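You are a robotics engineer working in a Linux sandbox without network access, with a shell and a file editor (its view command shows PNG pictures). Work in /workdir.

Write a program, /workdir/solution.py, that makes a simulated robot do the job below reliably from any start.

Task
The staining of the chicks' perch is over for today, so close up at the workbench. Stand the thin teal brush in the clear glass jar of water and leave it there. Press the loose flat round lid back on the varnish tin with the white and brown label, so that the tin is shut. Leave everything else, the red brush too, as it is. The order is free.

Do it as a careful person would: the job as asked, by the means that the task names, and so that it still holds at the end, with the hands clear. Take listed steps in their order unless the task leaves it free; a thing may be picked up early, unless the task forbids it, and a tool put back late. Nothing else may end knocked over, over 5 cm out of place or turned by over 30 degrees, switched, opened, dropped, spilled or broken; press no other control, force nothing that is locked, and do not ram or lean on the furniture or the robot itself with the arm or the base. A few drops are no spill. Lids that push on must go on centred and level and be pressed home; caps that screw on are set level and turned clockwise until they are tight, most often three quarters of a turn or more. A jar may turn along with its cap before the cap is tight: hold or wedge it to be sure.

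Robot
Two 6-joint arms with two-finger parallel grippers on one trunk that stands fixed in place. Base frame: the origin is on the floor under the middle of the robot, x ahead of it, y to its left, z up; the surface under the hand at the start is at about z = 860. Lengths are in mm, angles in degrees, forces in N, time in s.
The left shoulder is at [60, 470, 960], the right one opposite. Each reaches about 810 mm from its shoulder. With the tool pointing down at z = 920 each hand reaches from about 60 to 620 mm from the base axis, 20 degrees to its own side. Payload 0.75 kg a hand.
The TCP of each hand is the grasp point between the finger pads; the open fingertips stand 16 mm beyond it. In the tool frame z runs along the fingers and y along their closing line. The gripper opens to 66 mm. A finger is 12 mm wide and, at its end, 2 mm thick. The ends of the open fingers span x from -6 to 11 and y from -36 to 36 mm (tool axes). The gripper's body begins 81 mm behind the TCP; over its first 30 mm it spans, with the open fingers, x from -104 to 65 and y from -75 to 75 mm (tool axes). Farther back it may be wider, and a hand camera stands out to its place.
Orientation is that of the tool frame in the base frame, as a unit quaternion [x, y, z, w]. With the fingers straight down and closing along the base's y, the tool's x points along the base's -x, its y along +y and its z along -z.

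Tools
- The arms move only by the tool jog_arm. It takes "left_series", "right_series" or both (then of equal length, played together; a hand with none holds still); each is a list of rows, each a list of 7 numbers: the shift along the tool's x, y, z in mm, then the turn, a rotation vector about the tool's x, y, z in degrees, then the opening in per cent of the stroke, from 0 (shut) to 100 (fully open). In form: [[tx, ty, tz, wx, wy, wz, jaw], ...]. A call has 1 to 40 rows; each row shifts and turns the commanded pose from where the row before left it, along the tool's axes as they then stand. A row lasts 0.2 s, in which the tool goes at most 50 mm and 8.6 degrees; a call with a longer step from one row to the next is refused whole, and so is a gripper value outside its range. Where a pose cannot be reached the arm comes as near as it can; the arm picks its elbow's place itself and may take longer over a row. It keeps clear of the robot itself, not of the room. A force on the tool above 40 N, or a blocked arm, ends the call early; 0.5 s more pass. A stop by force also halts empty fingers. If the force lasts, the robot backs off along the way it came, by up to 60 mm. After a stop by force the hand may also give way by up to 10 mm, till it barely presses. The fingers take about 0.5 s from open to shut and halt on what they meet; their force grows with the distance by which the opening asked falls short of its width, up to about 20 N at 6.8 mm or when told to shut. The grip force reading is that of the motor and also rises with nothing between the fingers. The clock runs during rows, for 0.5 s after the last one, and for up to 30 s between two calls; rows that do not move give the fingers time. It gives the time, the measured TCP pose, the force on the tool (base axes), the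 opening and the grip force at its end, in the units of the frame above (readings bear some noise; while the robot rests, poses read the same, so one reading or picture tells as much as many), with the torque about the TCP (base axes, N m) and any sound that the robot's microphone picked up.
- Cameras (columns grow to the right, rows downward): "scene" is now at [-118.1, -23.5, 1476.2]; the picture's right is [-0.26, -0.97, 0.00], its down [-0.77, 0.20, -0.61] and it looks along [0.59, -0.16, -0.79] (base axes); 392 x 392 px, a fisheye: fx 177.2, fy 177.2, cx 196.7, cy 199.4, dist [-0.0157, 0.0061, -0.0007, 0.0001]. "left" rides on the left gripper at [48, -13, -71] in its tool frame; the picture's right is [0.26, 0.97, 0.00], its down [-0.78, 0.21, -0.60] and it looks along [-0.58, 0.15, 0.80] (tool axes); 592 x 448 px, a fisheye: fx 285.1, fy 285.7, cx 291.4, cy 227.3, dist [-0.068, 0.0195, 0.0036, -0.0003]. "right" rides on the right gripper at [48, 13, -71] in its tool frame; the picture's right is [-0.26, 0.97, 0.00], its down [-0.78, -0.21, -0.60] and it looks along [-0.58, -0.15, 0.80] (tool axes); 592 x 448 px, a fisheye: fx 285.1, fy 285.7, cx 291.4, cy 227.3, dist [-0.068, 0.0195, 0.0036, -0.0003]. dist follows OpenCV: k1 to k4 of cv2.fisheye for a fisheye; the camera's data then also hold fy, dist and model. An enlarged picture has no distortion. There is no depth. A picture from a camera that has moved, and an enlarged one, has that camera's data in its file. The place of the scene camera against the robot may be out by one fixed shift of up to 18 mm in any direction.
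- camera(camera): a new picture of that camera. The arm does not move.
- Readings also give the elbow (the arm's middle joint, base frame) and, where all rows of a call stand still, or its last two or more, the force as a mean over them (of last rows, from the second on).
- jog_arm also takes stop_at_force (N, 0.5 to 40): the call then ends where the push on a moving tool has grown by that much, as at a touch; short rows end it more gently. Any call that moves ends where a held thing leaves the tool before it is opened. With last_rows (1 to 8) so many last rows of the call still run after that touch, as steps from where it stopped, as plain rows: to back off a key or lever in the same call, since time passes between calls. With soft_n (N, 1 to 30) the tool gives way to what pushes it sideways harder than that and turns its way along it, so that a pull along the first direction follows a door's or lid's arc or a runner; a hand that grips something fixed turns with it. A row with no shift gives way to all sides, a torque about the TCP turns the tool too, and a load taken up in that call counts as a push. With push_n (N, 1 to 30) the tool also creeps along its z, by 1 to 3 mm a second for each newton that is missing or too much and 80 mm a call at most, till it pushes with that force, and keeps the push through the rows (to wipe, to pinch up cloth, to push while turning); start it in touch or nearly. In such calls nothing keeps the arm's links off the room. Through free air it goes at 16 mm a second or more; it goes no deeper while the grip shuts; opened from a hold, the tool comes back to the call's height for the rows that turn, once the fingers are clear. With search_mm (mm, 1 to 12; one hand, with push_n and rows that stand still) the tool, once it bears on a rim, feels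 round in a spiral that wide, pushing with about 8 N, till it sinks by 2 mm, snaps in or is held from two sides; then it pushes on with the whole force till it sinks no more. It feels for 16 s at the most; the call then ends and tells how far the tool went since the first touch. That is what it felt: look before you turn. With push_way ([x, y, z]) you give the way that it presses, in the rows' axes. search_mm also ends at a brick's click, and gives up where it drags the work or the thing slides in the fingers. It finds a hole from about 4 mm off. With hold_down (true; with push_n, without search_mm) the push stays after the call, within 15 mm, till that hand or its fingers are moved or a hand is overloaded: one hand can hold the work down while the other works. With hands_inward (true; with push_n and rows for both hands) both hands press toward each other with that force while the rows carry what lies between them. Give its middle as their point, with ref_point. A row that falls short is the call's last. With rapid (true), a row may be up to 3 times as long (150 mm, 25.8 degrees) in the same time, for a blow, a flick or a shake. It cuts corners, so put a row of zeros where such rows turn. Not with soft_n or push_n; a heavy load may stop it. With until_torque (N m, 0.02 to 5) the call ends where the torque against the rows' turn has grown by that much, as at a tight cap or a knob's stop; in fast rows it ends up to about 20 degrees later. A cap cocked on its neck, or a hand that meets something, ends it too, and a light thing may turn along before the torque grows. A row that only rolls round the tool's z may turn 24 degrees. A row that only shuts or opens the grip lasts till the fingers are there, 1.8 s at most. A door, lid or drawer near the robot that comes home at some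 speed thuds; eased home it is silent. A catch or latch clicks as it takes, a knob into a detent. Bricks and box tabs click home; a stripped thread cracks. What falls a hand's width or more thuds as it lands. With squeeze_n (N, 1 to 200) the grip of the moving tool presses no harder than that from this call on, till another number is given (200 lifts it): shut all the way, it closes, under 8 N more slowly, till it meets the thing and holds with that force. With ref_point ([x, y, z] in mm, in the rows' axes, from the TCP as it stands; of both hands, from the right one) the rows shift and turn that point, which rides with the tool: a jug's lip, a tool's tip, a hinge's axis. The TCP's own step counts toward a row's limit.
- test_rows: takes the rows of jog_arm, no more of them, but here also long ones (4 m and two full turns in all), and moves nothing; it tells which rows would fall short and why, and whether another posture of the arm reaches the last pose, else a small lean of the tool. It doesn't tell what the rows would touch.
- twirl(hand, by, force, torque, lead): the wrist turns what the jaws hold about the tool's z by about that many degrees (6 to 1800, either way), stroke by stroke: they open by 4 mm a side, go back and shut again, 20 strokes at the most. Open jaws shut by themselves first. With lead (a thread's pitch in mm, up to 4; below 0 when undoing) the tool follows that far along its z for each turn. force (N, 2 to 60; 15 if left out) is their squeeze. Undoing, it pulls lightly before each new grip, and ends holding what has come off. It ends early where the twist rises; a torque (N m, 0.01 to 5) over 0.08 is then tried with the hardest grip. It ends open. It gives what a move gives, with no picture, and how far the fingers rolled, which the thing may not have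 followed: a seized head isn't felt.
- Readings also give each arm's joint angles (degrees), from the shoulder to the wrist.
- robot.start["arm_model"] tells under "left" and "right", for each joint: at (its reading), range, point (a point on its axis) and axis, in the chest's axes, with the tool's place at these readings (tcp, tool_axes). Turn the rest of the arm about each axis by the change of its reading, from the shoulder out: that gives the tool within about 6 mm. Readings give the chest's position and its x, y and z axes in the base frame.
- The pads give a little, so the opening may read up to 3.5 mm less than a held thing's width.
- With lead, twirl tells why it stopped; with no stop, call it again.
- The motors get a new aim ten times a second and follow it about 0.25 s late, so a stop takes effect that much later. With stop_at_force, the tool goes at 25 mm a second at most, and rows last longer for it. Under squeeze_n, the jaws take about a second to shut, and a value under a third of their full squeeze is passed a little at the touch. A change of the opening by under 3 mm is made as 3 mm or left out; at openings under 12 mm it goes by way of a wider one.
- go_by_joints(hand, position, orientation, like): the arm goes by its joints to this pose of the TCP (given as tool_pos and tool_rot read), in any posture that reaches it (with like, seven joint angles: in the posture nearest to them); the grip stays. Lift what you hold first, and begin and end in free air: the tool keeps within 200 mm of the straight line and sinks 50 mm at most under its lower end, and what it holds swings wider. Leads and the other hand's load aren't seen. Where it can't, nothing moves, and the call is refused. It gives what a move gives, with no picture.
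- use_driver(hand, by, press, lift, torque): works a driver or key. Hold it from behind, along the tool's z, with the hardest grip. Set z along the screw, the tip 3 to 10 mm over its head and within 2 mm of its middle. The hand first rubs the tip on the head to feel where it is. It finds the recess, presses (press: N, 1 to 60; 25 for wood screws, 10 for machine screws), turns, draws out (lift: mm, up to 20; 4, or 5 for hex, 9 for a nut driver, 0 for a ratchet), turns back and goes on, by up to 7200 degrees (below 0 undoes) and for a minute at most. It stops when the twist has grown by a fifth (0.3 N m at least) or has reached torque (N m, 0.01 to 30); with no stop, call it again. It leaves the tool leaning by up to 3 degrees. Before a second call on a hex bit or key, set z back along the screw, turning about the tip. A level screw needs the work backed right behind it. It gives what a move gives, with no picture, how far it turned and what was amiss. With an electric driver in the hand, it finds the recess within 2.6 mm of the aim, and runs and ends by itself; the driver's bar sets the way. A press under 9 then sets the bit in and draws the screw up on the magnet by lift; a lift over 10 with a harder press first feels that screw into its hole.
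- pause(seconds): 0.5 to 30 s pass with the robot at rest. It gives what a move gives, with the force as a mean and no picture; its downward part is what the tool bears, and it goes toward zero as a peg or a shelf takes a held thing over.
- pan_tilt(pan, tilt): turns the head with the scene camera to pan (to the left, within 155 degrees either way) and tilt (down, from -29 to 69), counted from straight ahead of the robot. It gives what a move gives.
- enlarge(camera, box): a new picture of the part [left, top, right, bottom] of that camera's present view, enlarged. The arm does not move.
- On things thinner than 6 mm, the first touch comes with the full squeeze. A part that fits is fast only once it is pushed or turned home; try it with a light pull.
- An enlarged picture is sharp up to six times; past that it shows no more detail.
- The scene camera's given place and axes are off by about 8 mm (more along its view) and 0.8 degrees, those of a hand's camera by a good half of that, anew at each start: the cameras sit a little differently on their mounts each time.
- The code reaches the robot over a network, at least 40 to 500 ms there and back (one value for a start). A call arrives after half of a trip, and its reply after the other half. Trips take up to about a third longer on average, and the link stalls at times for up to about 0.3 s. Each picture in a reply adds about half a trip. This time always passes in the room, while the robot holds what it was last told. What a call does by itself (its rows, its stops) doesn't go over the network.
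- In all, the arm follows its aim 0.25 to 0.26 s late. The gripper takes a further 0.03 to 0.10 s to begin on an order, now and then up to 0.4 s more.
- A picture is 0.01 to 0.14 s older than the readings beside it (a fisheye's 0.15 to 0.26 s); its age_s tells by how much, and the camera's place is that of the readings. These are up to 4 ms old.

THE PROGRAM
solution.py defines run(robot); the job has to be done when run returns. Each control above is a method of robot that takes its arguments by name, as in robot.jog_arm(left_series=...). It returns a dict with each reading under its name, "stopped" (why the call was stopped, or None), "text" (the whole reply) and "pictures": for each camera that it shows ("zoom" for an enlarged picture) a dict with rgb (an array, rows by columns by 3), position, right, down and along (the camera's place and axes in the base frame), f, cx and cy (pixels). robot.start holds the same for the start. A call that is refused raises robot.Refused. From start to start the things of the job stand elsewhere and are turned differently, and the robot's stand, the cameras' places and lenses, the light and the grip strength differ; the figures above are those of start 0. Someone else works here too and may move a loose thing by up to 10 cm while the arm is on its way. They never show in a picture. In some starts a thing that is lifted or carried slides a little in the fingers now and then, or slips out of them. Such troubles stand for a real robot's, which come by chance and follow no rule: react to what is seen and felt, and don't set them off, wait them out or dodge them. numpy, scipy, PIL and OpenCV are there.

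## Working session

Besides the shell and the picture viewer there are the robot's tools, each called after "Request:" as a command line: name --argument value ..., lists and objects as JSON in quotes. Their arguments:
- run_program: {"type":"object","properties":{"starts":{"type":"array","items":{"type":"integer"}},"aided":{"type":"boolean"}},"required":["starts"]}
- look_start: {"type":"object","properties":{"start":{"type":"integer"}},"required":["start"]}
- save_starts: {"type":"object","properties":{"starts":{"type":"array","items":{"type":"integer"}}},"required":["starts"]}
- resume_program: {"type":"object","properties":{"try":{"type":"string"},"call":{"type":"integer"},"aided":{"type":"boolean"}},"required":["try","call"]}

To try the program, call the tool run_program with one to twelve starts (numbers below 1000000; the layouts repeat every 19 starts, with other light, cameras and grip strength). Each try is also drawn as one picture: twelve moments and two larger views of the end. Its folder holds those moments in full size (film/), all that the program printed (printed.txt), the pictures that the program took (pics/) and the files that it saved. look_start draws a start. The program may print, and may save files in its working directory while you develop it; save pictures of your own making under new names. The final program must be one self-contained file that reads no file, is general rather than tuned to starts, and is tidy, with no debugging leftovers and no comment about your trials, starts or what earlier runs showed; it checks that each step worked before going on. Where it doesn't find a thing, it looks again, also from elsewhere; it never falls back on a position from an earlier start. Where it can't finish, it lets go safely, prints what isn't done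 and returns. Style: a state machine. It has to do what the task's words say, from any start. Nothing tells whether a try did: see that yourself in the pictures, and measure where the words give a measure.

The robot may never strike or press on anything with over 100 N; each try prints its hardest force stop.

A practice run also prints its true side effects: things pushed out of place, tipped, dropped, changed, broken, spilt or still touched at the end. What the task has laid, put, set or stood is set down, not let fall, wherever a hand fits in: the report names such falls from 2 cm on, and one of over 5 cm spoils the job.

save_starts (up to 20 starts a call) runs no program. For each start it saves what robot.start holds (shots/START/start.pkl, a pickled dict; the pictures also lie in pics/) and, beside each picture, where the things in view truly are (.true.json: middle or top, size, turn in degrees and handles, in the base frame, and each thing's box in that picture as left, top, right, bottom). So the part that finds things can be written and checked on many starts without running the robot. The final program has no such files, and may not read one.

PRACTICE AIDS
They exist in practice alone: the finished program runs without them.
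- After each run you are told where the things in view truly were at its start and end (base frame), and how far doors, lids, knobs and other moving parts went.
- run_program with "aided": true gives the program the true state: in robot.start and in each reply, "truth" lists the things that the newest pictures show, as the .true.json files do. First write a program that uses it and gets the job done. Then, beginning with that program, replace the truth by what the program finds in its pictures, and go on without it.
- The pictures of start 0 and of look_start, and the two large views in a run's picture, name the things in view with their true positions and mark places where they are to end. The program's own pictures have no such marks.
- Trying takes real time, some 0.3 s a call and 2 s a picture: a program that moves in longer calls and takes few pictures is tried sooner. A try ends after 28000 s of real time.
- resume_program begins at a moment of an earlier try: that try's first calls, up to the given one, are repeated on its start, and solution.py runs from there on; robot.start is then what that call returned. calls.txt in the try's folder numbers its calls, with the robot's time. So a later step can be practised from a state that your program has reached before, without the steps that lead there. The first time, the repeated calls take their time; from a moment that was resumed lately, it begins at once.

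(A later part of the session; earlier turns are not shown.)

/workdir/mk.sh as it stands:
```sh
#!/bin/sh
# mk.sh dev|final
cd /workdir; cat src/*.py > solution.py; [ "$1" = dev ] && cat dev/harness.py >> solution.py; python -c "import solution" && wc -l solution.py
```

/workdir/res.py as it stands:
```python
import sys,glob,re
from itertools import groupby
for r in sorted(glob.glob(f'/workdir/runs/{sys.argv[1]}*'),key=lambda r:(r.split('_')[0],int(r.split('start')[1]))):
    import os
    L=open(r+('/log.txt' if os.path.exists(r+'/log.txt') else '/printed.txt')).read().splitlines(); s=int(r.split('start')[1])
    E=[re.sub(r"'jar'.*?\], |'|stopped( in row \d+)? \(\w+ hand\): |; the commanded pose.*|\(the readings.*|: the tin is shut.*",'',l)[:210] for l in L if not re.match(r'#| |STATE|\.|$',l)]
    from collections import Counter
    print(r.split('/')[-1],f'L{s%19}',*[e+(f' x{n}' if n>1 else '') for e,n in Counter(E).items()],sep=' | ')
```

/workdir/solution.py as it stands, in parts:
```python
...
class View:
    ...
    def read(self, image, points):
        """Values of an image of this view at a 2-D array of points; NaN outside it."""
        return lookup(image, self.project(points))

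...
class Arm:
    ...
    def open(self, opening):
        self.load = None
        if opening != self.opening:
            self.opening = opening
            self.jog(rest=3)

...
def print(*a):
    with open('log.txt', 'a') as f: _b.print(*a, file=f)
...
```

Request:
run_program --starts '[132,135,136,137,138,139,140,142,143,144,145,146]' --aided true

```text
start 132: the program ran to its end; ended at 237 s after 232 calls; force stops 0; side effects: none; picture: runs/054_start132/film.png
truly, at the start (base frame, mm): teal brush middle [301.0, 323.0, 865.0], turned 100.0 degrees; water jar middle [421.0, 156.0, 915.0], turned -71.0 degrees; wood varnish tin middle [424.0, -101.0, 918.0], turned 158.0 degrees; open stain tin middle [550.0, -390.0, 918.0], turned -90.0 degrees; lid middle [290.0, -90.0, 862.0], turned -90.0 degrees; short perch rail middle [535.0, 410.0, 879.0], turned -89.0 degrees; stain cup middle [560.0, -20.0, 896.0], turned -90.0 degrees
truly, at the end (base frame, mm): teal brush middle [420.0, 130.0, 962.0], turned 88.0 degrees; water jar middle [421.0, 156.0, 915.0], turned -71.0 degrees; wood varnish tin middle [425.0, -100.0, 918.0], turned 158.0 degrees; open stain tin middle [550.0, -390.0, 918.0], turned -90.0 degrees; short perch rail middle [535.0, 410.0, 879.0], turned -89.0 degrees; lid middle [425.0, -100.0, 979.0], turned -61.0 degrees
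truly, parts that move: right bench drawer slides from 0 (shut) to 330 (open) mm: 0 at the start, 0 to 0 on the way, 0 at the end; middle bench drawer slides from 0 (shut) to 330 (open) mm: 0 at the start, 0 to 0 on the way, 0 at the end

start 135: the program ran to its end; ended at 197 s after 173 calls; force stops 0; side effects: none; picture: runs/054_start135/film.png
truly, at the start (base frame, mm): teal brush middle [256.0, 140.0, 865.0], turned 125.0 degrees; water jar middle [414.0, 111.0, 915.0], turned -163.0 degrees; wood varnish tin middle [457.0, -210.0, 918.0], turned -73.0 degrees; lid middle [290.0, -140.0, 862.0], turned -90.0 degrees; short perch rail middle [535.0, 360.0, 879.0], turned -89.0 degrees; stain cup middle [560.0, -70.0, 896.0], turned -90.0 degrees; open stain tin middle [550.0, -440.0, 918.0], turned -90.0 degrees; right bench drawer middle [416.0, -190.0, 730.0], slid to 0.0 (shut 0.0, open 330.0)
truly, at the end (base frame, mm): teal brush middle [403.0, 86.0, 962.0], turned 77.0 degrees; water jar middle [414.0, 111.0, 915.0], turned -163.0 degrees; wood varnish tin middle [458.0, -210.0, 918.0], turned -73.0 degrees; open stain tin middle [550.0, -440.0, 918.0], turned -90.0 degrees; lid middle [458.0, -210.0, 979.0], turned -69.0 degrees; short perch rail middle [535.0, 360.0, 879.0], turned -89.0 degrees
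truly, parts that move: right bench drawer slides from 0 (shut) to 330 (open) mm: 0 at the start, 0 to 0 on the way, 0 at the end; middle bench drawer slides from 0 (shut) to 330 (open) mm: 0 at the start, 0 to 0 on the way, 0 at the end

start 136: the program ran to its end; ended at 216 s after 219 calls; force stops 0; side effects: none; picture: runs/054_start136/film.png
truly, at the start (base frame, mm): teal brush middle [276.0, 166.0, 865.0], turned 94.0 degrees; water jar middle [414.0, 99.0, 915.0], turned -38.0 degrees; wood varnish tin middle [424.0, -155.0, 918.0], turned 173.0 degrees; lid middle [290.0, -90.0, 862.0], turned -90.0 degrees; stain cup middle [560.0, -20.0, 896.0], turned -90.0 degrees
truly, at the end (base frame, mm): teal brush middle [414.0, 105.0, 964.0], turned -54.0 degrees; water jar middle [414.0, 98.0, 915.0], turned -37.0 degrees; wood varnish tin middle [425.0, -155.0, 918.0], turned 174.0 degrees; open stain tin middle [550.0, -390.0, 918.0], turned -90.0 degrees; short perch rail middle [535.0, 410.0, 879.0], turned -89.0 degrees; lid middle [425.0, -155.0, 979.0], turned -68.0 degrees
truly, parts that move: right bench drawer slides from 0 (shut) to 330 (open) mm: 0 at the start, 0 to 0 on the way, 0 at the end; middle bench drawer slides from 0 (shut) to 330 (open) mm: 0 at the start, 0 to 0 on the way, 0 at the end

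start 137: the program ran to its end; ended at 171 s after 173 calls; force stops 0; side effects: none; picture: runs/054_start137/film.png
truly, at the start (base frame, mm): teal brush middle [338.0, 216.0, 865.0], turned -169.0 degrees; water jar middle [408.0, 15.0, 915.0], turned 55.0 degrees; wood varnish tin middle [431.0, -200.0, 918.0], turned 11.0 degrees; lid middle [290.0, -140.0, 862.0], turned -90.0 degrees; stain cup middle [560.0, -70.0, 896.0], turned -90.0 degrees; open stain tin middle [550.0, -440.0, 918.0], turned -90.0 degrees; right bench drawer middle [416.0, -190.0, 730.0], slid to 0.0 (shut 0.0, open 330.0)
truly, at the end (base frame, mm): teal brush middle [402.0, -11.0, 962.0], turned 80.0 degrees; water jar middle [408.0, 15.0, 915.0], turned 55.0 degrees; wood varnish tin middle [432.0, -200.0, 918.0], turned 12.0 degrees; lid middle [432.0, -200.0, 979.0], turned -72.0 degrees; open stain tin middle [550.0, -440.0, 918.0], turned -90.0 degrees; short perch rail middle [535.0, 360.0, 879.0], turned -89.0 degrees
truly, parts that move: right bench drawer slides from 0 (shut) to 330 (open) mm: 0 at the start, 0 to 0 on the way, 0 at the end; middle bench drawer slides from 0 (shut) to 330 (open) mm: 0 at the start, 0 to 0 on the way, 0 at the end

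start 138: the program ran to its end; ended at 255 s after 186 calls; force stops 0; side effects: none; picture: runs/054_start138/film.png
truly, at the start (base frame, mm): teal brush middle [265.0, 128.0, 865.0], turned -112.0 degrees; water jar middle [410.0, 153.0, 915.0], turned 66.0 degrees; wood varnish tin middle [492.0, -177.0, 918.0], turned -78.0 degrees; lid middle [290.0, -90.0, 862.0], turned -90.0 degrees; stain cup middle [560.0, -20.0, 896.0], turned -90.0 degrees; open stain tin middle [550.0, -390.0, 918.0], turned -90.0 degrees; right bench drawer middle [416.0, -140.0, 730.0], slid to 0.0 (shut 0.0, open 330.0)
truly, at the end (base frame, mm): teal brush middle [419.0, 137.0, 952.0], turned 99.0 degrees; water jar middle [410.0, 153.0, 915.0], turned 66.0 degrees; wood varnish tin middle [492.0, -177.0, 918.0], turned -78.0 degrees; open stain tin middle [550.0, -390.0, 918.0], turned -90.0 degrees; short perch rail middle [535.0, 410.0, 879.0], turned -89.0 degrees; lid middle [492.0, -177.0, 979.0], turned -59.0 degrees
truly, parts that move: right bench drawer slides from 0 (shut) to 330 (open) mm: 0 at the start, 0 to 0 on the way, 0 at the end; middle bench drawer slides from 0 (shut) to 330 (open) mm: 0 at the start, 0 to 0 on the way, 0 at the end

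start 139: the program ran to its end; ended at 192 s after 177 calls; force stops 0; side effects: none; picture: runs/054_start139/film.png
truly, at the start (base frame, mm): teal brush middle [441.0, 192.0, 865.0], turned 93.0 degrees; water jar middle [371.0, 32.0, 915.0], turned -86.0 degrees; wood varnish tin middle [427.0, -181.0, 918.0], turned -106.0 degrees; lid middle [290.0, -90.0, 862.0], turned -90.0 degrees; stain cup middle [560.0, -20.0, 896.0], turned -90.0 degrees; open stain tin middle [550.0, -390.0, 918.0], turned -90.0 degrees; right bench drawer middle [416.0, -140.0, 730.0], slid to 0.0 (shut 0.0, open 330.0)
truly, at the end (base frame, mm): teal brush middle [361.0, 8.0, 960.0], turned 60.0 degrees; water jar middle [371.0, 32.0, 915.0], turned -86.0 degrees; wood varnish tin middle [428.0, -181.0, 918.0], turned -106.0 degrees; open stain tin middle [550.0, -390.0, 918.0], turned -90.0 degrees; lid middle [428.0, -181.0, 979.0], turned -69.0 degrees; short perch rail middle [535.0, 410.0, 879.0], turned -89.0 degrees
truly, parts that move: right bench drawer slides from 0 (shut) to 330 (open) mm: 0 at the start, 0 to 0 on the way, 0 at the end; middle bench drawer slides from 0 (shut) to 330 (open) mm: 0 at the start, 0 to 0 on the way, 0 at the end

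start 140: the program ran to its end; ended at 200 s after 203 calls; force stops 0; side effects: none; picture: runs/054_start140/film.png
truly, at the start (base frame, mm): teal brush middle [286.0, 151.0, 865.0], turned -88.0 degrees; water jar middle [459.0, 30.0, 915.0], turned -149.0 degrees; wood varnish tin middle [478.0, -246.0, 918.0], turned -49.0 degrees; lid middle [340.0, -140.0, 862.0], turned -90.0 degrees; short perch rail middle [585.0, 360.0, 879.0], turned -89.0 degrees
truly, at the end (base frame, mm): teal brush middle [458.0, 10.0, 954.0], turned 77.0 degrees; water jar middle [459.0, 30.0, 915.0], turned -149.0 degrees; wood varnish tin middle [479.0, -246.0, 918.0], turned -49.0 degrees; lid middle [479.0, -246.0, 979.0], turned -71.0 degrees; open stain tin middle [600.0, -440.0, 918.0], turned -90.0 degrees; short perch rail middle [585.0, 360.0, 879.0], turned -89.0 degrees
truly, parts that move: right bench drawer slides from 0 (shut) to 330 (open) mm: 0 at the start, 0 to 0 on the way, 0 at the end; middle bench drawer slides from 0 (shut) to 330 (open) mm: 0 at the start, 0 to 0 on the way, 0 at the end

start 142: the program ran to its end; ended at 214 s after 179 calls; force stops 0; side effects: none; picture: runs/054_start142/film.png
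truly, at the start (base frame, mm): teal brush middle [386.0, 233.0, 865.0], turned 117.0 degrees; water jar middle [500.0, 150.0, 915.0], turned -90.0 degrees; wood varnish tin middle [465.0, -148.0, 918.0], turned -165.0 degrees; lid middle [340.0, -40.0, 862.0], turned -90.0 degrees
truly, at the end (base frame, mm): teal brush middle [484.0, 130.0, 961.0], turned 57.0 degrees; water jar middle [500.0, 150.0, 915.0], turned -90.0 degrees; wood varnish tin middle [465.0, -148.0, 918.0], turned -165.0 degrees; short perch rail middle [585.0, 460.0, 879.0], turned -89.0 degrees; lid middle [465.0, -148.0, 979.0], turned -60.0 degrees; open stain tin middle [600.0, -340.0, 918.0], turned -90.0 degrees
truly, parts that move: right bench drawer slides from 0 (shut) to 330 (open) mm: 0 at the start, 0 to 0 on the way, 0 at the end; middle bench drawer slides from 0 (shut) to 330 (open) mm: 0 at the start, 0 to 0 on the way, 0 at the end

start 143: the program ran to its end; ended at 207 s after 204 calls; force stops 0; side effects: none; picture: runs/054_start143/film.png
truly, at the start (base frame, mm): teal brush middle [323.0, 195.0, 865.0], turned 1.0 degrees; water jar middle [419.0, -13.0, 915.0], turned 96.0 degrees; wood varnish tin middle [468.0, -249.0, 918.0], turned -170.0 degrees; lid middle [290.0, -190.0, 862.0], turned -90.0 degrees; stain cup middle [560.0, -120.0, 896.0], turned -90.0 degrees; short perch rail middle [535.0, 310.0, 879.0], turned -89.0 degrees; right bench drawer middle [416.0, -240.0, 730.0], slid to 0.0 (shut 0.0, open 330.0)
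truly, at the end (base frame, mm): teal brush middle [402.0, -33.0, 961.0], turned 45.0 degrees; water jar middle [419.0, -13.0, 915.0], turned 96.0 degrees; wood varnish tin middle [469.0, -249.0, 918.0], turned -170.0 degrees; lid middle [469.0, -249.0, 979.0], turned -71.0 degrees; open stain tin middle [550.0, -490.0, 918.0], turned -90.0 degrees; short perch rail middle [535.0, 310.0, 879.0], turned -89.0 degrees
truly, parts that move: right bench drawer slides from 0 (shut) to 330 (open) mm: 0 at the start, 0 to 0 on the way, 0 at the end; middle bench drawer slides from 0 (shut) to 330 (open) mm: 0 at the start, 0 to 0 on the way, 0 at the end

start 144: the program ran to its end; ended at 208 s after 198 calls; force stops 0; side effects: none; picture: runs/054_start144/film.png
truly, at the start (base frame, mm): teal brush middle [392.0, 205.0, 865.0], turned -127.0 degrees; water jar middle [371.0, 5.0, 915.0], turned -84.0 degrees; wood varnish tin middle [485.0, -208.0, 918.0], turned -148.0 degrees; lid middle [290.0, -140.0, 862.0], turned -90.0 degrees; short perch rail middle [535.0, 360.0, 879.0], turned -89.0 degrees; stain cup middle [560.0, -70.0, 896.0], turned -90.0 degrees; open stain tin middle [550.0, -440.0, 918.0], turned -90.0 degrees; right bench drawer middle [416.0, -190.0, 730.0], slid to 0.0 (shut 0.0, open 330.0)
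truly, at the end (base frame, mm): teal brush middle [366.0, -20.0, 961.0], turned 71.0 degrees; water jar middle [371.0, 5.0, 915.0], turned -84.0 degrees; wood varnish tin middle [486.0, -208.0, 918.0], turned -148.0 degrees; open stain tin middle [550.0, -440.0, 918.0], turned -90.0 degrees; lid middle [486.0, -208.0, 979.0], turned -73.0 degrees; short perch rail middle [535.0, 360.0, 879.0], turned -89.0 degrees
truly, parts that move: right bench drawer slides from 0 (shut) to 330 (open) mm: 0 at the start, 0 to 0 on the way, 0 at the end; middle bench drawer slides from 0 (shut) to 330 (open) mm: 0 at the start, 0 to 0 on the way, 0 at the end; left bench drawer slides from 0 (shut) to 330 (open) mm: 0 at the start, 0 to 0 on the way, 0 at the end

start 145: the program ran to its end; ended at 205 s after 186 calls; force stops 0; side effects: none; picture: runs/054_start145/film.png
truly, at the start (base frame, mm): teal brush middle [360.0, 251.0, 865.0], turned -176.0 degrees; water jar middle [463.0, 129.0, 915.0], turned -123.0 degrees; wood varnish tin middle [510.0, -186.0, 918.0], turned -53.0 degrees; lid middle [340.0, -90.0, 862.0], turned -90.0 degrees; stain cup middle [610.0, -20.0, 896.0], turned -90.0 degrees
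truly, at the end (base frame, mm): teal brush middle [456.0, 104.0, 960.0], turned 86.0 degrees; water jar middle [463.0, 129.0, 915.0], turned -123.0 degrees; wood varnish tin middle [511.0, -186.0, 918.0], turned -53.0 degrees; lid middle [511.0, -186.0, 979.0], turned -71.0 degrees; open stain tin middle [600.0, -390.0, 918.0], turned -90.0 degrees; short perch rail middle [585.0, 410.0, 879.0], turned -89.0 degrees
truly, parts that move: right bench drawer slides from 0 (shut) to 330 (open) mm: 0 at the start, 0 to 0 on the way, 0 at the end; middle bench drawer slides from 0 (shut) to 330 (open) mm: 0 at the start, 0 to 0 on the way, 0 at the end

start 146: the program ran to its end; ended at 197 s after 194 calls; force stops 0; side effects: none; picture: runs/054_start146/film.png
truly, at the start (base frame, mm): teal brush middle [318.0, 193.0, 865.0], turned 80.0 degrees; water jar middle [416.0, 9.0, 915.0], turned -157.0 degrees; wood varnish tin middle [418.0, -229.0, 918.0], turned 55.0 degrees; lid middle [290.0, -190.0, 862.0], turned -90.0 degrees; stain cup middle [560.0, -120.0, 896.0], turned -90.0 degrees; short perch rail middle [535.0, 310.0, 879.0], turned -89.0 degrees; right bench drawer middle [416.0, -240.0, 730.0], slid to 0.0 (shut 0.0, open 330.0)
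truly, at the end (base frame, mm): teal brush middle [408.0, -16.0, 961.0], turned 87.0 degrees; water jar middle [416.0, 9.0, 915.0], turned -157.0 degrees; wood varnish tin middle [418.0, -229.0, 918.0], turned 55.0 degrees; lid middle [418.0, -229.0, 979.0], turned -72.0 degrees; open stain tin middle [550.0, -490.0, 918.0], turned -90.0 degrees; short perch rail middle [535.0, 310.0, 879.0], turned -89.0 degrees
truly, parts that move: right bench drawer slides from 0 (shut) to 330 (open) mm: 0 at the start, 0 to 0 on the way, 0 at the end; middle bench drawer slides from 0 (shut) to 330 (open) mm: 0 at the start, 0 to 0 on the way, 0 at the end
```

```bash
cd /workdir; python res.py 054; grep -c snap runs/054*/log.txt; grep -h "heard" runs/054*/log.txt | grep -o "heard.*" | sort | uniq -c; cat dev/ends.py
```

```text
054_start132 | L18 | take_brush: the brush has been moved | stand_brush: go_by_joints was stopped: the held thing left the tool | Done | END {survey: 5, centre_lid: 2, take_brush: 3, recover: 2, stand_brush: 2} {br: [420, 130, 962, 88, 75, 864], tin: [425, -100, 918, 158, 0], lid: [425, -100, 979, -61, 0, 978]}
054_start135 | L2 | Done | END {survey: 3, centre_lid: 2} {br: [403, 86, 962, 77, 76, 864], tin: [458, -210, 918, -73, 0], lid: [458, -210, 979, -69, 0, 978]}
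054_start136 | L3 | take_brush: the brush has been moved | Done | END {survey: 4, centre_lid: 2, take_brush: 2} {br: [414, 105, 964, -54, 90, 865], tin: [425, -155, 918, 174, 0], lid: [425, -155, 979, -68, 0, 978]}
054_start137 | L4 | Done | END {survey: 3, centre_lid: 2} {br: [402, -11, 962, 80, 75, 864], tin: [432, -200, 918, 12, 0], lid: [432, -200, 979, -72, 0, 978]}
054_start138 | L5 | Done | END {survey: 3, centre_lid: 2} {br: [419, 137, 952, 99, 60, 864], tin: [492, -177, 918, -78, 0], lid: [492, -177, 979, -59, 0, 978]}
054_start139 | L6 | Done | END {survey: 3, centre_lid: 2} {br: [361, 8, 960, 60, 72, 864], tin: [428, -181, 918, -106, 0], lid: [428, -181, 979, -69, 0, 978]}
054_start140 | L7 | take_brush: the brush has been moved | Done | END {survey: 4, centre_lid: 2, take_brush: 2} {br: [458, 10, 954, 77, 67, 864], tin: [479, -246, 918, -49, 0], lid: [479, -246, 979, -71, 0, 978]}
054_start142 | L9 | Done | END {survey: 3, centre_lid: 2} {br: [484, 130, 961, 57, 73, 864], tin: [465, -148, 918, -165, 0], lid: [465, -148, 979, -60, 0, 978]}
054_start143 | L10 | take_brush: the brush has been moved | Done | END {survey: 4, centre_lid: 2, take_brush: 2} {br: [402, -33, 961, 45, 75, 864], tin: [469, -249, 918, -170, 0], lid: [469, -249, 979, -71, 0, 978]}
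054_start144 | L11 | take_brush: the brush has been moved | Done | END {survey: 4, centre_lid: 2, take_brush: 2} {br: [366, -20, 961, 71, 73, 864], tin: [486, -208, 918, -148, 0], lid: [486, -208, 979, -73, 0, 978]}
054_start145 | L12 | Done | END {survey: 3, centre_lid: 2} {br: [456, 104, 960, 86, 72, 864], tin: [511, -186, 918, -53, 0], lid: [511, -186, 979, -71, 0, 978]}
054_start146 | L13 | take_brush: the brush has been moved | Done | END {survey: 4, centre_lid: 2, take_brush: 2} {br: [408, -16, 961, 87, 73, 864], tin: [418, -229, 918, 55, 0], lid: [418, -229, 979, -72, 0, 978]}
runs/054_start132/log.txt:1
runs/054_start135/log.txt:1
runs/054_start136/log.txt:1
runs/054_start137/log.txt:1
runs/054_start138/log.txt:1
runs/054_start139/log.txt:1
runs/054_start140/log.txt:1
runs/054_start142/log.txt:1
runs/054_start143/log.txt:1
runs/054_start144/log.txt:1
runs/054_start145/log.txt:1
runs/054_start146/log.txt:1
     12 heard: snap
import sys,glob,cv2,numpy as np
ims=[]
for r in sorted(glob.glob(f'/workdir/runs/{sys.argv[1]}*')):
    P=sorted(glob.glob(r+'/pics/*.png'))
    im=np.hstack([cv2.resize(cv2.imread(p),(190,190),interpolation=cv2.INTER_AREA) for p in P[-2:]]); cv2.putText(im,r.split('start')[1],(3,14),0,.5,(0,255,255),1); ims.append(im)
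ims+=[ims[0]*0]*(-len(ims)%3)
cv2.imwrite('/workdir/v/a.png',np.vstack([np.hstack(ims[k:k+3]) for k in range(0,len(ims),3)]))
```

```bash
cd /workdir && for s in 136 140 143 144 146 132; do echo == $s; awk '/STATE take_brush/{f=1} f{print} /has been moved/{exit}' runs/054_start$s/log.txt | cut -c1-200 | grep -v "find_tin\|find_jar"; done
```

```text
== 136
STATE take_brush
  PLAN take the brush left cost/room [131.3, 18.8] z [-0.0, 0.0, -57.3] q [53.4, 3.8, 102.6, 0.0, 73.7, -33.7] off [-16.1, -6.9, -0.0]
#149 t145.2 l swing<travel<begin  [279.5, 176.5, 1031.4] F [0.7, -0.5, 6.5] w 66.1 [53, 2, 93, 0, 85, -34] [0, 85, -34]
#150 t146.2 l swing<travel<begin  [279.5, 175.5, 971.9] F [1.9, -1.1, 6.1] w 66.1 [53, 4, 102, 0, 74, -34] [0, 74, -34]
#151 t147.4 l jog<begin<take_brush  [279.3, 175.8, 970.8] F [1.2, -1.7, 5.7] w 66.1
#152 pic scene enlarge<view<track
      find_brush [[300.2, 77.7, 865.0], [290.0, 276.4, 865.0]]
#153 pic scene enlarge<view<track
#154 pic scene enlarge<view<sweep
#155 pic scene enlarge<view<search
#156 pic scene enlarge<view<sweep
#157 pic scene enlarge<view<sweep
#158 pic scene enlarge<view<track
#159 pic left enlarge<look<take_brush
      find_brush [[284.8, 60.6, 865.0], [264.3, 258.5, 865.0]]
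#160 t151.9 l jog<reach<take_brush  [280.1, 98.4, 892.5] F [-6.6, 11.5, 0.9] w 25.9 br=[347, 174, 865, 97, 0, 860]
#161 t153.1 l jog<reach<take_brush  [281.3, 94.8, 895.8] F [-5.9, 10.4, -0.6] w 25.9
#162 pic left enlarge<look<take_brush
take_brush: the brush has been moved
== 140
STATE take_brush
  PLAN take the brush left cost/room [144.4, 100.7] z [-0.0, 0.0, -57.3] q [54.5, 9.8, 94.5, -0.0, 75.6, 145.6] off [10.9, -8.2, 0.0]
#141 t134.1 l swing<travel<begin  [291.7, 146.9, 1028.0] F [-4.8, 7.2, -0.1] w 66.1 [54, 8, 86, 0, 86, 145] [0, 87, 146]
#142 t135.3 l swing<travel<begin  [292.6, 145.1, 971.2] F [2.3, 0.1, 5.4] w 66.1 [54, 10, 94, 0, 76, 145] [0, 76, 146]
#143 t136.5 l jog<begin<take_brush  [292.2, 144.8, 970.5] F [0.2, -0.8, 6.1] w 66.1
#144 pic scene enlarge<view<track
      find_brush [[279.6, 256.7, 865.0], [283.7, 57.7, 865.0]]
#145 pic scene enlarge<view<track
#146 pic scene enlarge<view<track
#147 pic left enlarge<look<take_brush
      find_brush [[285.0, 244.3, 865.0], [299.8, 45.9, 865.0]]
#148 t139.4 l jog<reach<take_brush  [282.6, 210.3, 886.8] F [8.5, -11.1, -1.7] w 25.9 br=[336, 90, 865, -89, 0, 860]
#149 t140.6 l jog<reach<take_brush  [285.4, 210.0, 897.3] F [6.8, -9.7, -2.9] w 25.9
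#150 pic left enlarge<look<take_brush
take_brush: the brush has been moved
== 143
STATE take_brush
  PLAN take the brush left cost/room [147.9, 114.2] z [-0.0, 0.0, -57.3] q [44.3, 6.6, 98.8, 0.0, 74.5, -135.3] off [6.7, 14.8, -0.0]
#138 t138.1 l swing<travel<begin  [331.9, 205.9, 1026.6] F [-9.2, 11.0, -5.7] w 66.0 [44, 5, 90, 0, 86, -135] [0, 86, -135]
#139 t139.1 l swing<travel<begin  [334.4, 202.9, 971.7] F [1.9, -1.0, 6.1] w 66.0 [44, 7, 98, 0, 75, -135] [0, 75, -135]
#140 t140.3 l jog<begin<take_brush  [333.9, 203.2, 970.9] F [0.7, -0.7, 6.4] w 66.0
#141 pic scene enlarge<view<track
      find_brush [[222.8, 187.0, 865.0], [421.8, 188.3, 865.0]]
#142 pic scene enlarge<view<track
#143 pic scene enlarge<view<track
#144 pic left enlarge<look<take_brush
      find_brush [[226.0, 184.6, 865.0], [423.6, 208.1, 865.0]]
#145 t143.6 l jog<reach<take_brush  [260.4, 185.6, 893.5] F [6.2, -6.6, 2.3] w 26.0 br=[376, 228, 865, 1, 0, 860]
#146 t144.8 l jog<reach<take_brush  [260.4, 185.6, 892.8] F [7.3, -11.2, -1.1] w 26.0
#147 t146.0 l jog<reach<take_brush  [259.9, 185.4, 895.8] F [5.9, -8.3, -5.3] w 26.0
#148 pic left enlarge<look<take_brush
take_brush: the brush has been moved
== 144
STATE take_brush
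  PLAN take the brush left cost/room [139.5, 108.2] z [-0.0, 0.0, -57.3] q [39.0, 13.2, 89.8, -0.0, 77.0, 91.6] off [-18.6, -0.9, 0.0]
#138 t144.8 l swing<travel<begin  [383.2, 209.5, 1025.8] F [-10.1, 8.5, -4.2] w 66.0 [39, 12, 81, 0, 88, 92] [0, 88, 92]
#139 t145.9 l swing<travel<begin  [385.0, 206.8, 970.0] F [1.4, -1.2, 5.3] w 66.0 [39, 13, 90, 0, 77, 92] [0, 77, 92]
#140 t147.1 l jog<begin<take_brush  [385.0, 207.0, 969.0] F [0.8, -2.1, 5.2] w 66.0
#141 pic scene enlarge<view<track
      find_brush [[466.9, 291.1, 865.0], [347.7, 131.8, 865.0]]
#142 pic scene enlarge<view<track
#143 pic scene enlarge<view<track
#144 pic left enlarge<look<take_brush
      find_brush [[444.0, 291.3, 865.0], [327.9, 129.6, 865.0]]
#145 t150.5 l jog<reach<take_brush  [423.7, 262.7, 899.7] F [1.7, -2.5, 5.9] w 26.0 br=[380, 286, 865, -124, 0, 860]
#146 pic left enlarge<look<take_brush
take_brush: the brush has been moved
== 146
STATE take_brush
  PLAN take the brush left cost/room [145.0, 52.4] z [-0.0, 0.0, -57.3] q [46.1, 6.7, 98.7, 0.0, 74.5, -54.5] off [-0.6, -2.1, -0.0]
#129 t129.3 l swing<travel<begin  [324.1, 198.0, 1026.3] F [-9.7, 9.2, -4.0] w 66.0 [46, 5, 90, 0, 86, -54] [0, 86, -54]
#130 t130.3 l swing<travel<begin  [326.2, 194.5, 970.6] F [1.7, 0.1, 4.9] w 66.0 [46, 7, 99, 0, 75, -54] [0, 75, -54]
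#131 t131.5 l jog<begin<take_brush  [326.1, 194.6, 969.8] F [2.0, -0.3, 6.0] w 66.0
#132 pic scene enlarge<view<track
      find_brush [[307.6, 93.2, 865.0], [344.0, 288.9, 865.0]]
#133 pic scene enlarge<view<track
#134 pic scene enlarge<view<track
#135 pic left enlarge<look<take_brush
      find_brush [[300.0, 102.5, 865.0], [340.3, 297.4, 865.0]]
#136 t134.7 l jog<reach<take_brush  [303.8, 139.1, 895.6] F [-2.9, 5.6, 2.7] w 26.0 br=[273, 137, 865, 81, 0, 860]
#137 t135.8 l jog<reach<take_brush  [305.4, 136.8, 895.8] F [-8.2, 8.9, -0.7] w 26.0
#138 pic left enlarge<look<take_brush
take_brush: the brush has been moved
== 132
STATE take_brush
  PLAN take the brush left cost/room [122.2, 23.5] z [-0.0, 0.0, -57.3] q [28.8, -11.2, 119.6, 0.0, 71.6, -52.4] off [16.6, 7.6, -0.0]
#142 t142.5 l swing<travel<begin  [309.8, 334.5, 1032.1] F [0.1, 0.7, 5.7] w 66.0 [29, -14, 110, 0, 84, -52] [0, 83, -52]
#143 t143.5 l swing<travel<begin  [309.5, 333.8, 972.4] F [0.9, -0.1, 6.5] w 66.0 [29, -11, 119, 0, 72, -52] [0, 72, -52]
#144 t144.7 l jog<begin<take_brush  [309.3, 333.7, 971.3] F [-0.2, 0.8, 5.4] w 66.0
#145 pic scene enlarge<view<track
      find_brush [[309.1, 222.1, 865.0], [278.6, 418.7, 865.0]]
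#146 pic scene enlarge<view<track
#147 pic scene enlarge<view<track
#148 pic left enlarge<look<take_brush
      find_brush [[321.2, 225.2, 865.0], [281.1, 420.1, 865.0]]
#149 t148.0 l jog<reach<take_brush  [312.1, 261.5, 894.5] F [-7.9, 7.0, 0.9] w 26.0 br=[275, 250, 865, 100, 0, 860]
#150 t149.4 l jog<reach<take_brush  [315.0, 259.9, 896.6] F [-6.9, 4.5, 0.2] w 26.0
#151 pic left enlarge<look<take_brush
take_brush: the brush has been moved
```

```bash
cd /workdir && ./mk.sh final && awk 'length>120{print FILENAME": "FNR": "length}' solution.py; python -m pyflakes solution.py 2>&1 | head; python -m pycodestyle --max-line-length=120 solution.py 2>&1 | head -5; python - <<'E'
import ast,re,collections
s=open('solution.py').read(); t=ast.parse(s)
words=collections.Counter(re.findall(r'[A-Za-z_]\w*',s))
names=set()
for n in ast.walk(t):
    if isinstance(n,(ast.FunctionDef,ast.ClassDef)): names.add(n.name)
    if isinstance(n,ast.Name) and isinstance(n.ctx,ast.Store): names.add(n.id)
    if isinstance(n,ast.Attribute) and isinstance(n.ctx,ast.Store): names.add(n.attr)
    if isinstance(n,ast.alias): names.add(n.asname or n.name)
print('once',[n for n in names if words[n]<2])
for f in ast.walk(t):
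    if isinstance(f,ast.FunctionDef):
        st={n.id for n in ast.walk(f) if isinstance(n,ast.Name) and isinstance(n.ctx,ast.Store)}|{a.arg for a in f.args.args}
        ld={n.id for n in ast.walk(f) if isinstance(n,ast.Name) and isinstance(n.ctx,ast.Load)}
        u=st-ld-{'_','self'}
        if u: print(f.name,u)
E
grep -n "open(\|pickle\|truth\|start [0-9]\|trial" solution.py
```

```text
1380 solution.py
python3.13: No module named pyflakes
python3.13: No module named pycodestyle
once ['__getitem__']
662:        self.open(STROKE)
688:    def open(self, opening):
703:        self.open(STROKE / 2 if self.holding else self.opening)
1086:        plan.arm.open(STROKE)
1220:        arm.open(22.0)
1341:        arm.open(BRUSH_OPENING)
1375:            arm.open(BRUSH_OPENING)
```

Request:
run_program --starts '[200,201,202,203,204,205,206,207,208,209,210,211]'

```text
start 200: the program ran to its end; ended at 193 s after 190 calls; force stops 0; side effects: none; picture: runs/055_start200/film.png
truly, at the start (base frame, mm): teal brush middle [323.0, 195.0, 865.0], turned 1.0 degrees; water jar middle [419.0, -13.0, 915.0], turned 96.0 degrees; wood varnish tin middle [468.0, -249.0, 918.0], turned -170.0 degrees; lid middle [290.0, -190.0, 862.0], turned -90.0 degrees; short perch rail middle [535.0, 310.0, 879.0], turned -89.0 degrees; stain cup middle [560.0, -120.0, 896.0], turned -90.0 degrees; right bench drawer middle [416.0, -240.0, 730.0], slid to 0.0 (shut 0.0, open 330.0)
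truly, at the end (base frame, mm): teal brush middle [403.0, -33.0, 961.0], turned 44.0 degrees; water jar middle [419.0, -13.0, 915.0], turned 96.0 degrees; wood varnish tin middle [468.0, -249.0, 918.0], turned -170.0 degrees; lid middle [468.0, -249.0, 979.0], turned -70.0 degrees; open stain tin middle [550.0, -490.0, 918.0], turned -90.0 degrees; short perch rail middle [535.0, 310.0, 879.0], turned -89.0 degrees
truly, parts that move: right bench drawer slides from 0 (shut) to 330 (open) mm: 0 at the start, 0 to 0 on the way, 0 at the end; middle bench drawer slides from 0 (shut) to 330 (open) mm: 0 at the start, 0 to 0 on the way, 0 at the end
Done: the tin is shut and the teal brush stands in the jar.

start 201: the program ran to its end; ended at 199 s after 173 calls; force stops 0; side effects: none; picture: runs/055_start201/film.png
truly, at the start (base frame, mm): teal brush middle [392.0, 205.0, 865.0], turned -127.0 degrees; water jar middle [371.0, 5.0, 915.0], turned -84.0 degrees; wood varnish tin middle [485.0, -208.0, 918.0], turned -148.0 degrees; lid middle [290.0, -140.0, 862.0], turned -90.0 degrees; short perch rail middle [535.0, 360.0, 879.0], turned -89.0 degrees; stain cup middle [560.0, -70.0, 896.0], turned -90.0 degrees; open stain tin middle [550.0, -440.0, 918.0], turned -90.0 degrees; right bench drawer middle [416.0, -190.0, 730.0], slid to 0.0 (shut 0.0, open 330.0)
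truly, at the end (base frame, mm): teal brush middle [363.0, -20.0, 960.0], turned 74.0 degrees; water jar middle [371.0, 5.0, 915.0], turned -84.0 degrees; wood varnish tin middle [486.0, -208.0, 918.0], turned -148.0 degrees; open stain tin middle [550.0, -440.0, 918.0], turned -90.0 degrees; lid middle [486.0, -208.0, 979.0], turned -69.0 degrees; short perch rail middle [535.0, 360.0, 879.0], turned -89.0 degrees
truly, parts that move: right bench drawer slides from 0 (shut) to 330 (open) mm: 0 at the start, 0 to 0 on the way, 0 at the end; middle bench drawer slides from 0 (shut) to 330 (open) mm: 0 at the start, 0 to 0 on the way, 0 at the end
Done: the tin is shut and the teal brush stands in the jar.

start 202: the program ran to its end; ended at 233 s after 187 calls; force stops 0; side effects: none; picture: runs/055_start202/film.png
truly, at the start (base frame, mm): teal brush middle [360.0, 251.0, 865.0], turned -176.0 degrees; water jar middle [463.0, 129.0, 915.0], turned -123.0 degrees; wood varnish tin middle [510.0, -186.0, 918.0], turned -53.0 degrees; lid middle [340.0, -90.0, 862.0], turned -90.0 degrees; stain cup middle [610.0, -20.0, 896.0], turned -90.0 degrees
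truly, at the end (base frame, mm): teal brush middle [457.0, 104.0, 960.0], turned 82.0 degrees; water jar middle [463.0, 129.0, 915.0], turned -123.0 degrees; wood varnish tin middle [511.0, -186.0, 918.0], turned -53.0 degrees; lid middle [511.0, -186.0, 979.0], turned -69.0 degrees; open stain tin middle [600.0, -390.0, 918.0], turned -90.0 degrees; short perch rail middle [585.0, 410.0, 879.0], turned -89.0 degrees
truly, parts that move: right bench drawer slides from 0 (shut) to 330 (open) mm: 0 at the start, 0 to 0 on the way, 0 at the end; middle bench drawer slides from 0 (shut) to 330 (open) mm: 0 at the start, 0 to 0 on the way, 0 at the end
Done: the tin is shut and the teal brush stands in the jar.

start 203: the program ran to its end; ended at 185 s after 179 calls; force stops 0; side effects: none; picture: runs/055_start203/film.png
truly, at the start (base frame, mm): teal brush middle [318.0, 194.0, 865.0], turned 80.0 degrees; water jar middle [416.0, 9.0, 915.0], turned -157.0 degrees; wood varnish tin middle [418.0, -229.0, 918.0], turned 55.0 degrees; lid middle [290.0, -190.0, 862.0], turned -90.0 degrees; short perch rail middle [535.0, 310.0, 879.0], turned -89.0 degrees; stain cup middle [560.0, -120.0, 896.0], turned -90.0 degrees
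truly, at the end (base frame, mm): teal brush middle [410.0, -17.0, 962.0], turned 77.0 degrees; water jar middle [416.0, 9.0, 915.0], turned -157.0 degrees; wood varnish tin middle [419.0, -229.0, 918.0], turned 55.0 degrees; lid middle [419.0, -229.0, 979.0], turned -71.0 degrees; open stain tin middle [550.0, -490.0, 918.0], turned -90.0 degrees; short perch rail middle [535.0, 310.0, 879.0], turned -89.0 degrees
truly, parts that move: right bench drawer slides from 0 (shut) to 330 (open) mm: 0 at the start, 0 to 0 on the way, 0 at the end; middle bench drawer slides from 0 (shut) to 330 (open) mm: 0 at the start, 0 to 0 on the way, 0 at the end
Done: the tin is shut and the teal brush stands in the jar.

start 204: the program ran to its end; ended at 232 s after 179 calls; force stops 0; side effects: none; picture: runs/055_start204/film.png
truly, at the start (base frame, mm): teal brush middle [333.0, 332.0, 865.0], turned -173.0 degrees; water jar middle [410.0, 200.0, 915.0], turned -19.0 degrees; wood varnish tin middle [424.0, -183.0, 918.0], turned -140.0 degrees; lid middle [290.0, -90.0, 862.0], turned -90.0 degrees; stain cup middle [560.0, -20.0, 896.0], turned -90.0 degrees; short perch rail middle [535.0, 410.0, 879.0], turned -89.0 degrees; red brush middle [650.0, 180.0, 865.0], turned -86.0 degrees
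truly, at the end (base frame, mm): teal brush middle [407.0, 173.0, 962.0], turned 117.0 degrees; water jar middle [410.0, 200.0, 915.0], turned -19.0 degrees; wood varnish tin middle [425.0, -183.0, 918.0], turned -140.0 degrees; lid middle [425.0, -183.0, 979.0], turned -70.0 degrees; open stain tin middle [550.0, -390.0, 918.0], turned -90.0 degrees; short perch rail middle [535.0, 410.0, 879.0], turned -89.0 degrees
truly, parts that move: right bench drawer slides from 0 (shut) to 330 (open) mm: 0 at the start, 0 to 0 on the way, 0 at the end; middle bench drawer slides from 0 (shut) to 330 (open) mm: 0 at the start, 0 to 0 on the way, 0 at the end
Done: the tin is shut and the teal brush stands in the jar.

start 205: the program ran to its end; ended at 200 s after 190 calls; force stops 0; side effects: none; picture: runs/055_start205/film.png
truly, at the start (base frame, mm): teal brush middle [366.0, 21.0, 865.0], turned 167.0 degrees; water jar middle [456.0, 123.0, 915.0], turned 6.0 degrees; wood varnish tin middle [460.0, -138.0, 918.0], turned 176.0 degrees; lid middle [340.0, -140.0, 862.0], turned -90.0 degrees; short perch rail middle [585.0, 360.0, 879.0], turned -89.0 degrees; stain cup middle [610.0, -70.0, 896.0], turned -90.0 degrees
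truly, at the end (base frame, mm): teal brush middle [445.0, 109.0, 951.0], turned 62.0 degrees; water jar middle [456.0, 123.0, 915.0], turned 6.0 degrees; wood varnish tin middle [461.0, -138.0, 918.0], turned 176.0 degrees; open stain tin middle [600.0, -440.0, 918.0], turned -90.0 degrees; lid middle [461.0, -138.0, 979.0], turned -59.0 degrees; short perch rail middle [585.0, 360.0, 879.0], turned -89.0 degrees
truly, parts that move: right bench drawer slides from 0 (shut) to 330 (open) mm: 0 at the start, 0 to 0 on the way, 0 at the end; middle bench drawer slides from 0 (shut) to 330 (open) mm: 0 at the start, 0 to 0 on the way, 0 at the end
Done: the tin is shut and the teal brush stands in the jar.

start 206: the program ran to its end; ended at 187 s after 182 calls; force stops 0; side effects: none; picture: runs/055_start206/film.png
truly, at the start (base frame, mm): teal brush middle [367.0, 283.0, 865.0], turned 99.0 degrees; water jar middle [413.0, -6.0, 915.0], turned 172.0 degrees; wood varnish tin middle [496.0, -229.0, 918.0], turned 17.0 degrees; lid middle [290.0, -140.0, 862.0], turned -90.0 degrees; stain cup middle [560.0, -70.0, 896.0], turned -90.0 degrees
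truly, at the end (base frame, mm): teal brush middle [403.0, -31.0, 961.0], turned 75.0 degrees; water jar middle [413.0, -6.0, 915.0], turned 172.0 degrees; wood varnish tin middle [497.0, -229.0, 918.0], turned 18.0 degrees; open stain tin middle [550.0, -440.0, 918.0], turned -90.0 degrees; lid middle [497.0, -229.0, 979.0], turned -71.0 degrees; short perch rail middle [535.0, 360.0, 879.0], turned -89.0 degrees
truly, parts that move: right bench drawer slides from 0 (shut) to 330 (open) mm: 0 at the start, 0 to 0 on the way, 0 at the end; middle bench drawer slides from 0 (shut) to 330 (open) mm: 0 at the start, 0 to 0 on the way, 0 at the end
Done: the tin is shut and the teal brush stands in the jar.

start 207: the program ran to its end; ended at 220 s after 214 calls; force stops 0; side effects: none; picture: runs/055_start207/film.png
truly, at the start (base frame, mm): teal brush middle [255.0, -19.0, 865.0], turned 79.0 degrees; water jar middle [410.0, 114.0, 915.0], turned -167.0 degrees; wood varnish tin middle [517.0, -257.0, 918.0], turned -22.0 degrees; lid middle [290.0, -190.0, 862.0], turned -90.0 degrees; stain cup middle [560.0, -120.0, 896.0], turned -90.0 degrees; short perch rail middle [535.0, 310.0, 879.0], turned -89.0 degrees; right bench drawer middle [416.0, -240.0, 730.0], slid to 0.0 (shut 0.0, open 330.0)
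truly, at the end (base frame, mm): teal brush middle [403.0, 88.0, 962.0], turned 88.0 degrees; water jar middle [410.0, 114.0, 915.0], turned -167.0 degrees; wood varnish tin middle [518.0, -257.0, 918.0], turned -21.0 degrees; open stain tin middle [550.0, -490.0, 918.0], turned -90.0 degrees; lid middle [518.0, -257.0, 979.0], turned -68.0 degrees; short perch rail middle [535.0, 310.0, 879.0], turned -89.0 degrees
truly, parts that move: right bench drawer slides from 0 (shut) to 330 (open) mm: 0 at the start, 0 to 0 on the way, 0 at the end; middle bench drawer slides from 0 (shut) to 330 (open) mm: 0 at the start, 0 to 0 on the way, 0 at the end
take_brush: the brush has been moved
Done: the tin is shut and the teal brush stands in the jar.

start 208: the program ran to its end; ended at 200 s after 190 calls; force stops 0; side effects: none; picture: runs/055_start208/film.png
truly, at the start (base frame, mm): teal brush middle [301.0, 322.0, 865.0], turned 100.0 degrees; water jar middle [421.0, 156.0, 915.0], turned -71.0 degrees; wood varnish tin middle [424.0, -101.0, 918.0], turned 158.0 degrees; lid middle [290.0, -90.0, 862.0], turned -90.0 degrees; stain cup middle [560.0, -20.0, 896.0], turned -90.0 degrees; short perch rail middle [535.0, 410.0, 879.0], turned -89.0 degrees; red brush middle [650.0, 180.0, 865.0], turned -86.0 degrees
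truly, at the end (base frame, mm): teal brush middle [419.0, 129.0, 962.0], turned 89.0 degrees; water jar middle [421.0, 156.0, 915.0], turned -71.0 degrees; wood varnish tin middle [425.0, -101.0, 918.0], turned 158.0 degrees; open stain tin middle [550.0, -390.0, 918.0], turned -90.0 degrees; short perch rail middle [535.0, 410.0, 879.0], turned -89.0 degrees; lid middle [425.0, -101.0, 979.0], turned -59.0 degrees
truly, parts that move: right bench drawer slides from 0 (shut) to 330 (open) mm: 0 at the start, 0 to 0 on the way, 0 at the end; middle bench drawer slides from 0 (shut) to 330 (open) mm: 0 at the start, 0 to 0 on the way, 0 at the end
Done: the tin is shut and the teal brush stands in the jar.

start 209: the program ran to its end; ended at 209 s after 176 calls; force stops 0; side effects: none; picture: runs/055_start209/film.png
truly, at the start (base frame, mm): teal brush middle [302.0, 244.0, 865.0], turned -90.0 degrees; water jar middle [415.0, 93.0, 915.0], turned 65.0 degrees; wood varnish tin middle [408.0, -257.0, 918.0], turned 91.0 degrees; lid middle [290.0, -140.0, 862.0], turned -90.0 degrees; short perch rail middle [535.0, 360.0, 879.0], turned -89.0 degrees; stain cup middle [560.0, -70.0, 896.0], turned -90.0 degrees; open stain tin middle [550.0, -440.0, 918.0], turned -90.0 degrees; right bench drawer middle [416.0, -190.0, 730.0], slid to 0.0 (shut 0.0, open 330.0)
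truly, at the end (base frame, mm): teal brush middle [413.0, 67.0, 962.0], turned 62.0 degrees; water jar middle [415.0, 93.0, 915.0], turned 65.0 degrees; wood varnish tin middle [409.0, -257.0, 918.0], turned 91.0 degrees; lid middle [409.0, -257.0, 979.0], turned -80.0 degrees; open stain tin middle [550.0, -440.0, 918.0], turned -90.0 degrees; short perch rail middle [535.0, 360.0, 879.0], turned -89.0 degrees
truly, parts that move: right bench drawer slides from 0 (shut) to 330 (open) mm: 0 at the start, 0 to 0 on the way, 0 at the end; middle bench drawer slides from 0 (shut) to 330 (open) mm: 0 at the start, 0 to 0 on the way, 0 at the end
Done: the tin is shut and the teal brush stands in the jar.

start 210: the program ran to its end; ended at 243 s after 234 calls; force stops 0; side effects: none; picture: runs/055_start210/film.png
truly, at the start (base frame, mm): teal brush middle [270.0, 246.0, 865.0], turned -134.0 degrees; water jar middle [423.0, 247.0, 915.0], turned 178.0 degrees; wood varnish tin middle [409.0, 37.0, 918.0], turned 165.0 degrees; open stain tin middle [550.0, -340.0, 918.0], turned -90.0 degrees; lid middle [290.0, -40.0, 862.0], turned -90.0 degrees; stain cup middle [560.0, 30.0, 896.0], turned -90.0 degrees; short perch rail middle [535.0, 460.0, 879.0], turned -89.0 degrees
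truly, at the end (base frame, mm): teal brush middle [429.0, 221.0, 964.0], turned 128.0 degrees; water jar middle [423.0, 247.0, 915.0], turned 178.0 degrees; wood varnish tin middle [410.0, 37.0, 918.0], turned 165.0 degrees; short perch rail middle [535.0, 460.0, 879.0], turned -89.0 degrees; open stain tin middle [550.0, -340.0, 918.0], turned -90.0 degrees; middle bench drawer middle [416.0, 370.0, 730.0], slid to 0.0 (shut 0.0, open 330.0)
truly, parts that move: middle bench drawer slides from 0 (shut) to 330 (open) mm: 0 at the start, 0 to 0 on the way, 0 at the end; right bench drawer slides from 0 (shut) to 330 (open) mm: 0 at the start, 0 to 0 on the way, 0 at the end
take_brush: the brush has been moved
Done: the tin is shut and the teal brush stands in the jar.

start 211: the program ran to its end; ended at 229 s after 180 calls; force stops 0; side effects: none; picture: runs/055_start211/film.png
truly, at the start (base frame, mm): teal brush middle [256.0, 140.0, 865.0], turned 125.0 degrees; water jar middle [414.0, 111.0, 915.0], turned -163.0 degrees; wood varnish tin middle [457.0, -210.0, 918.0], turned -73.0 degrees; lid middle [290.0, -140.0, 862.0], turned -90.0 degrees; stain cup middle [560.0, -70.0, 896.0], turned -90.0 degrees; open stain tin middle [550.0, -440.0, 918.0], turned -90.0 degrees; right bench drawer middle [416.0, -190.0, 730.0], slid to 0.0 (shut 0.0, open 330.0)
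truly, at the end (base frame, mm): teal brush middle [404.0, 86.0, 962.0], turned 83.0 degrees; water jar middle [414.0, 111.0, 915.0], turned -163.0 degrees; wood varnish tin middle [458.0, -210.0, 918.0], turned -73.0 degrees; open stain tin middle [550.0, -440.0, 918.0], turned -90.0 degrees; lid middle [458.0, -210.0, 979.0], turned -69.0 degrees; short perch rail middle [535.0, 360.0, 879.0], turned -89.0 degrees
truly, parts that move: right bench drawer slides from 0 (shut) to 330 (open) mm: 0 at the start, 0 to 0 on the way, 0 at the end; middle bench drawer slides from 0 (shut) to 330 (open) mm: 0 at the start, 0 to 0 on the way, 0 at the end
Done: the tin is shut and the teal brush stands in the jar.
```

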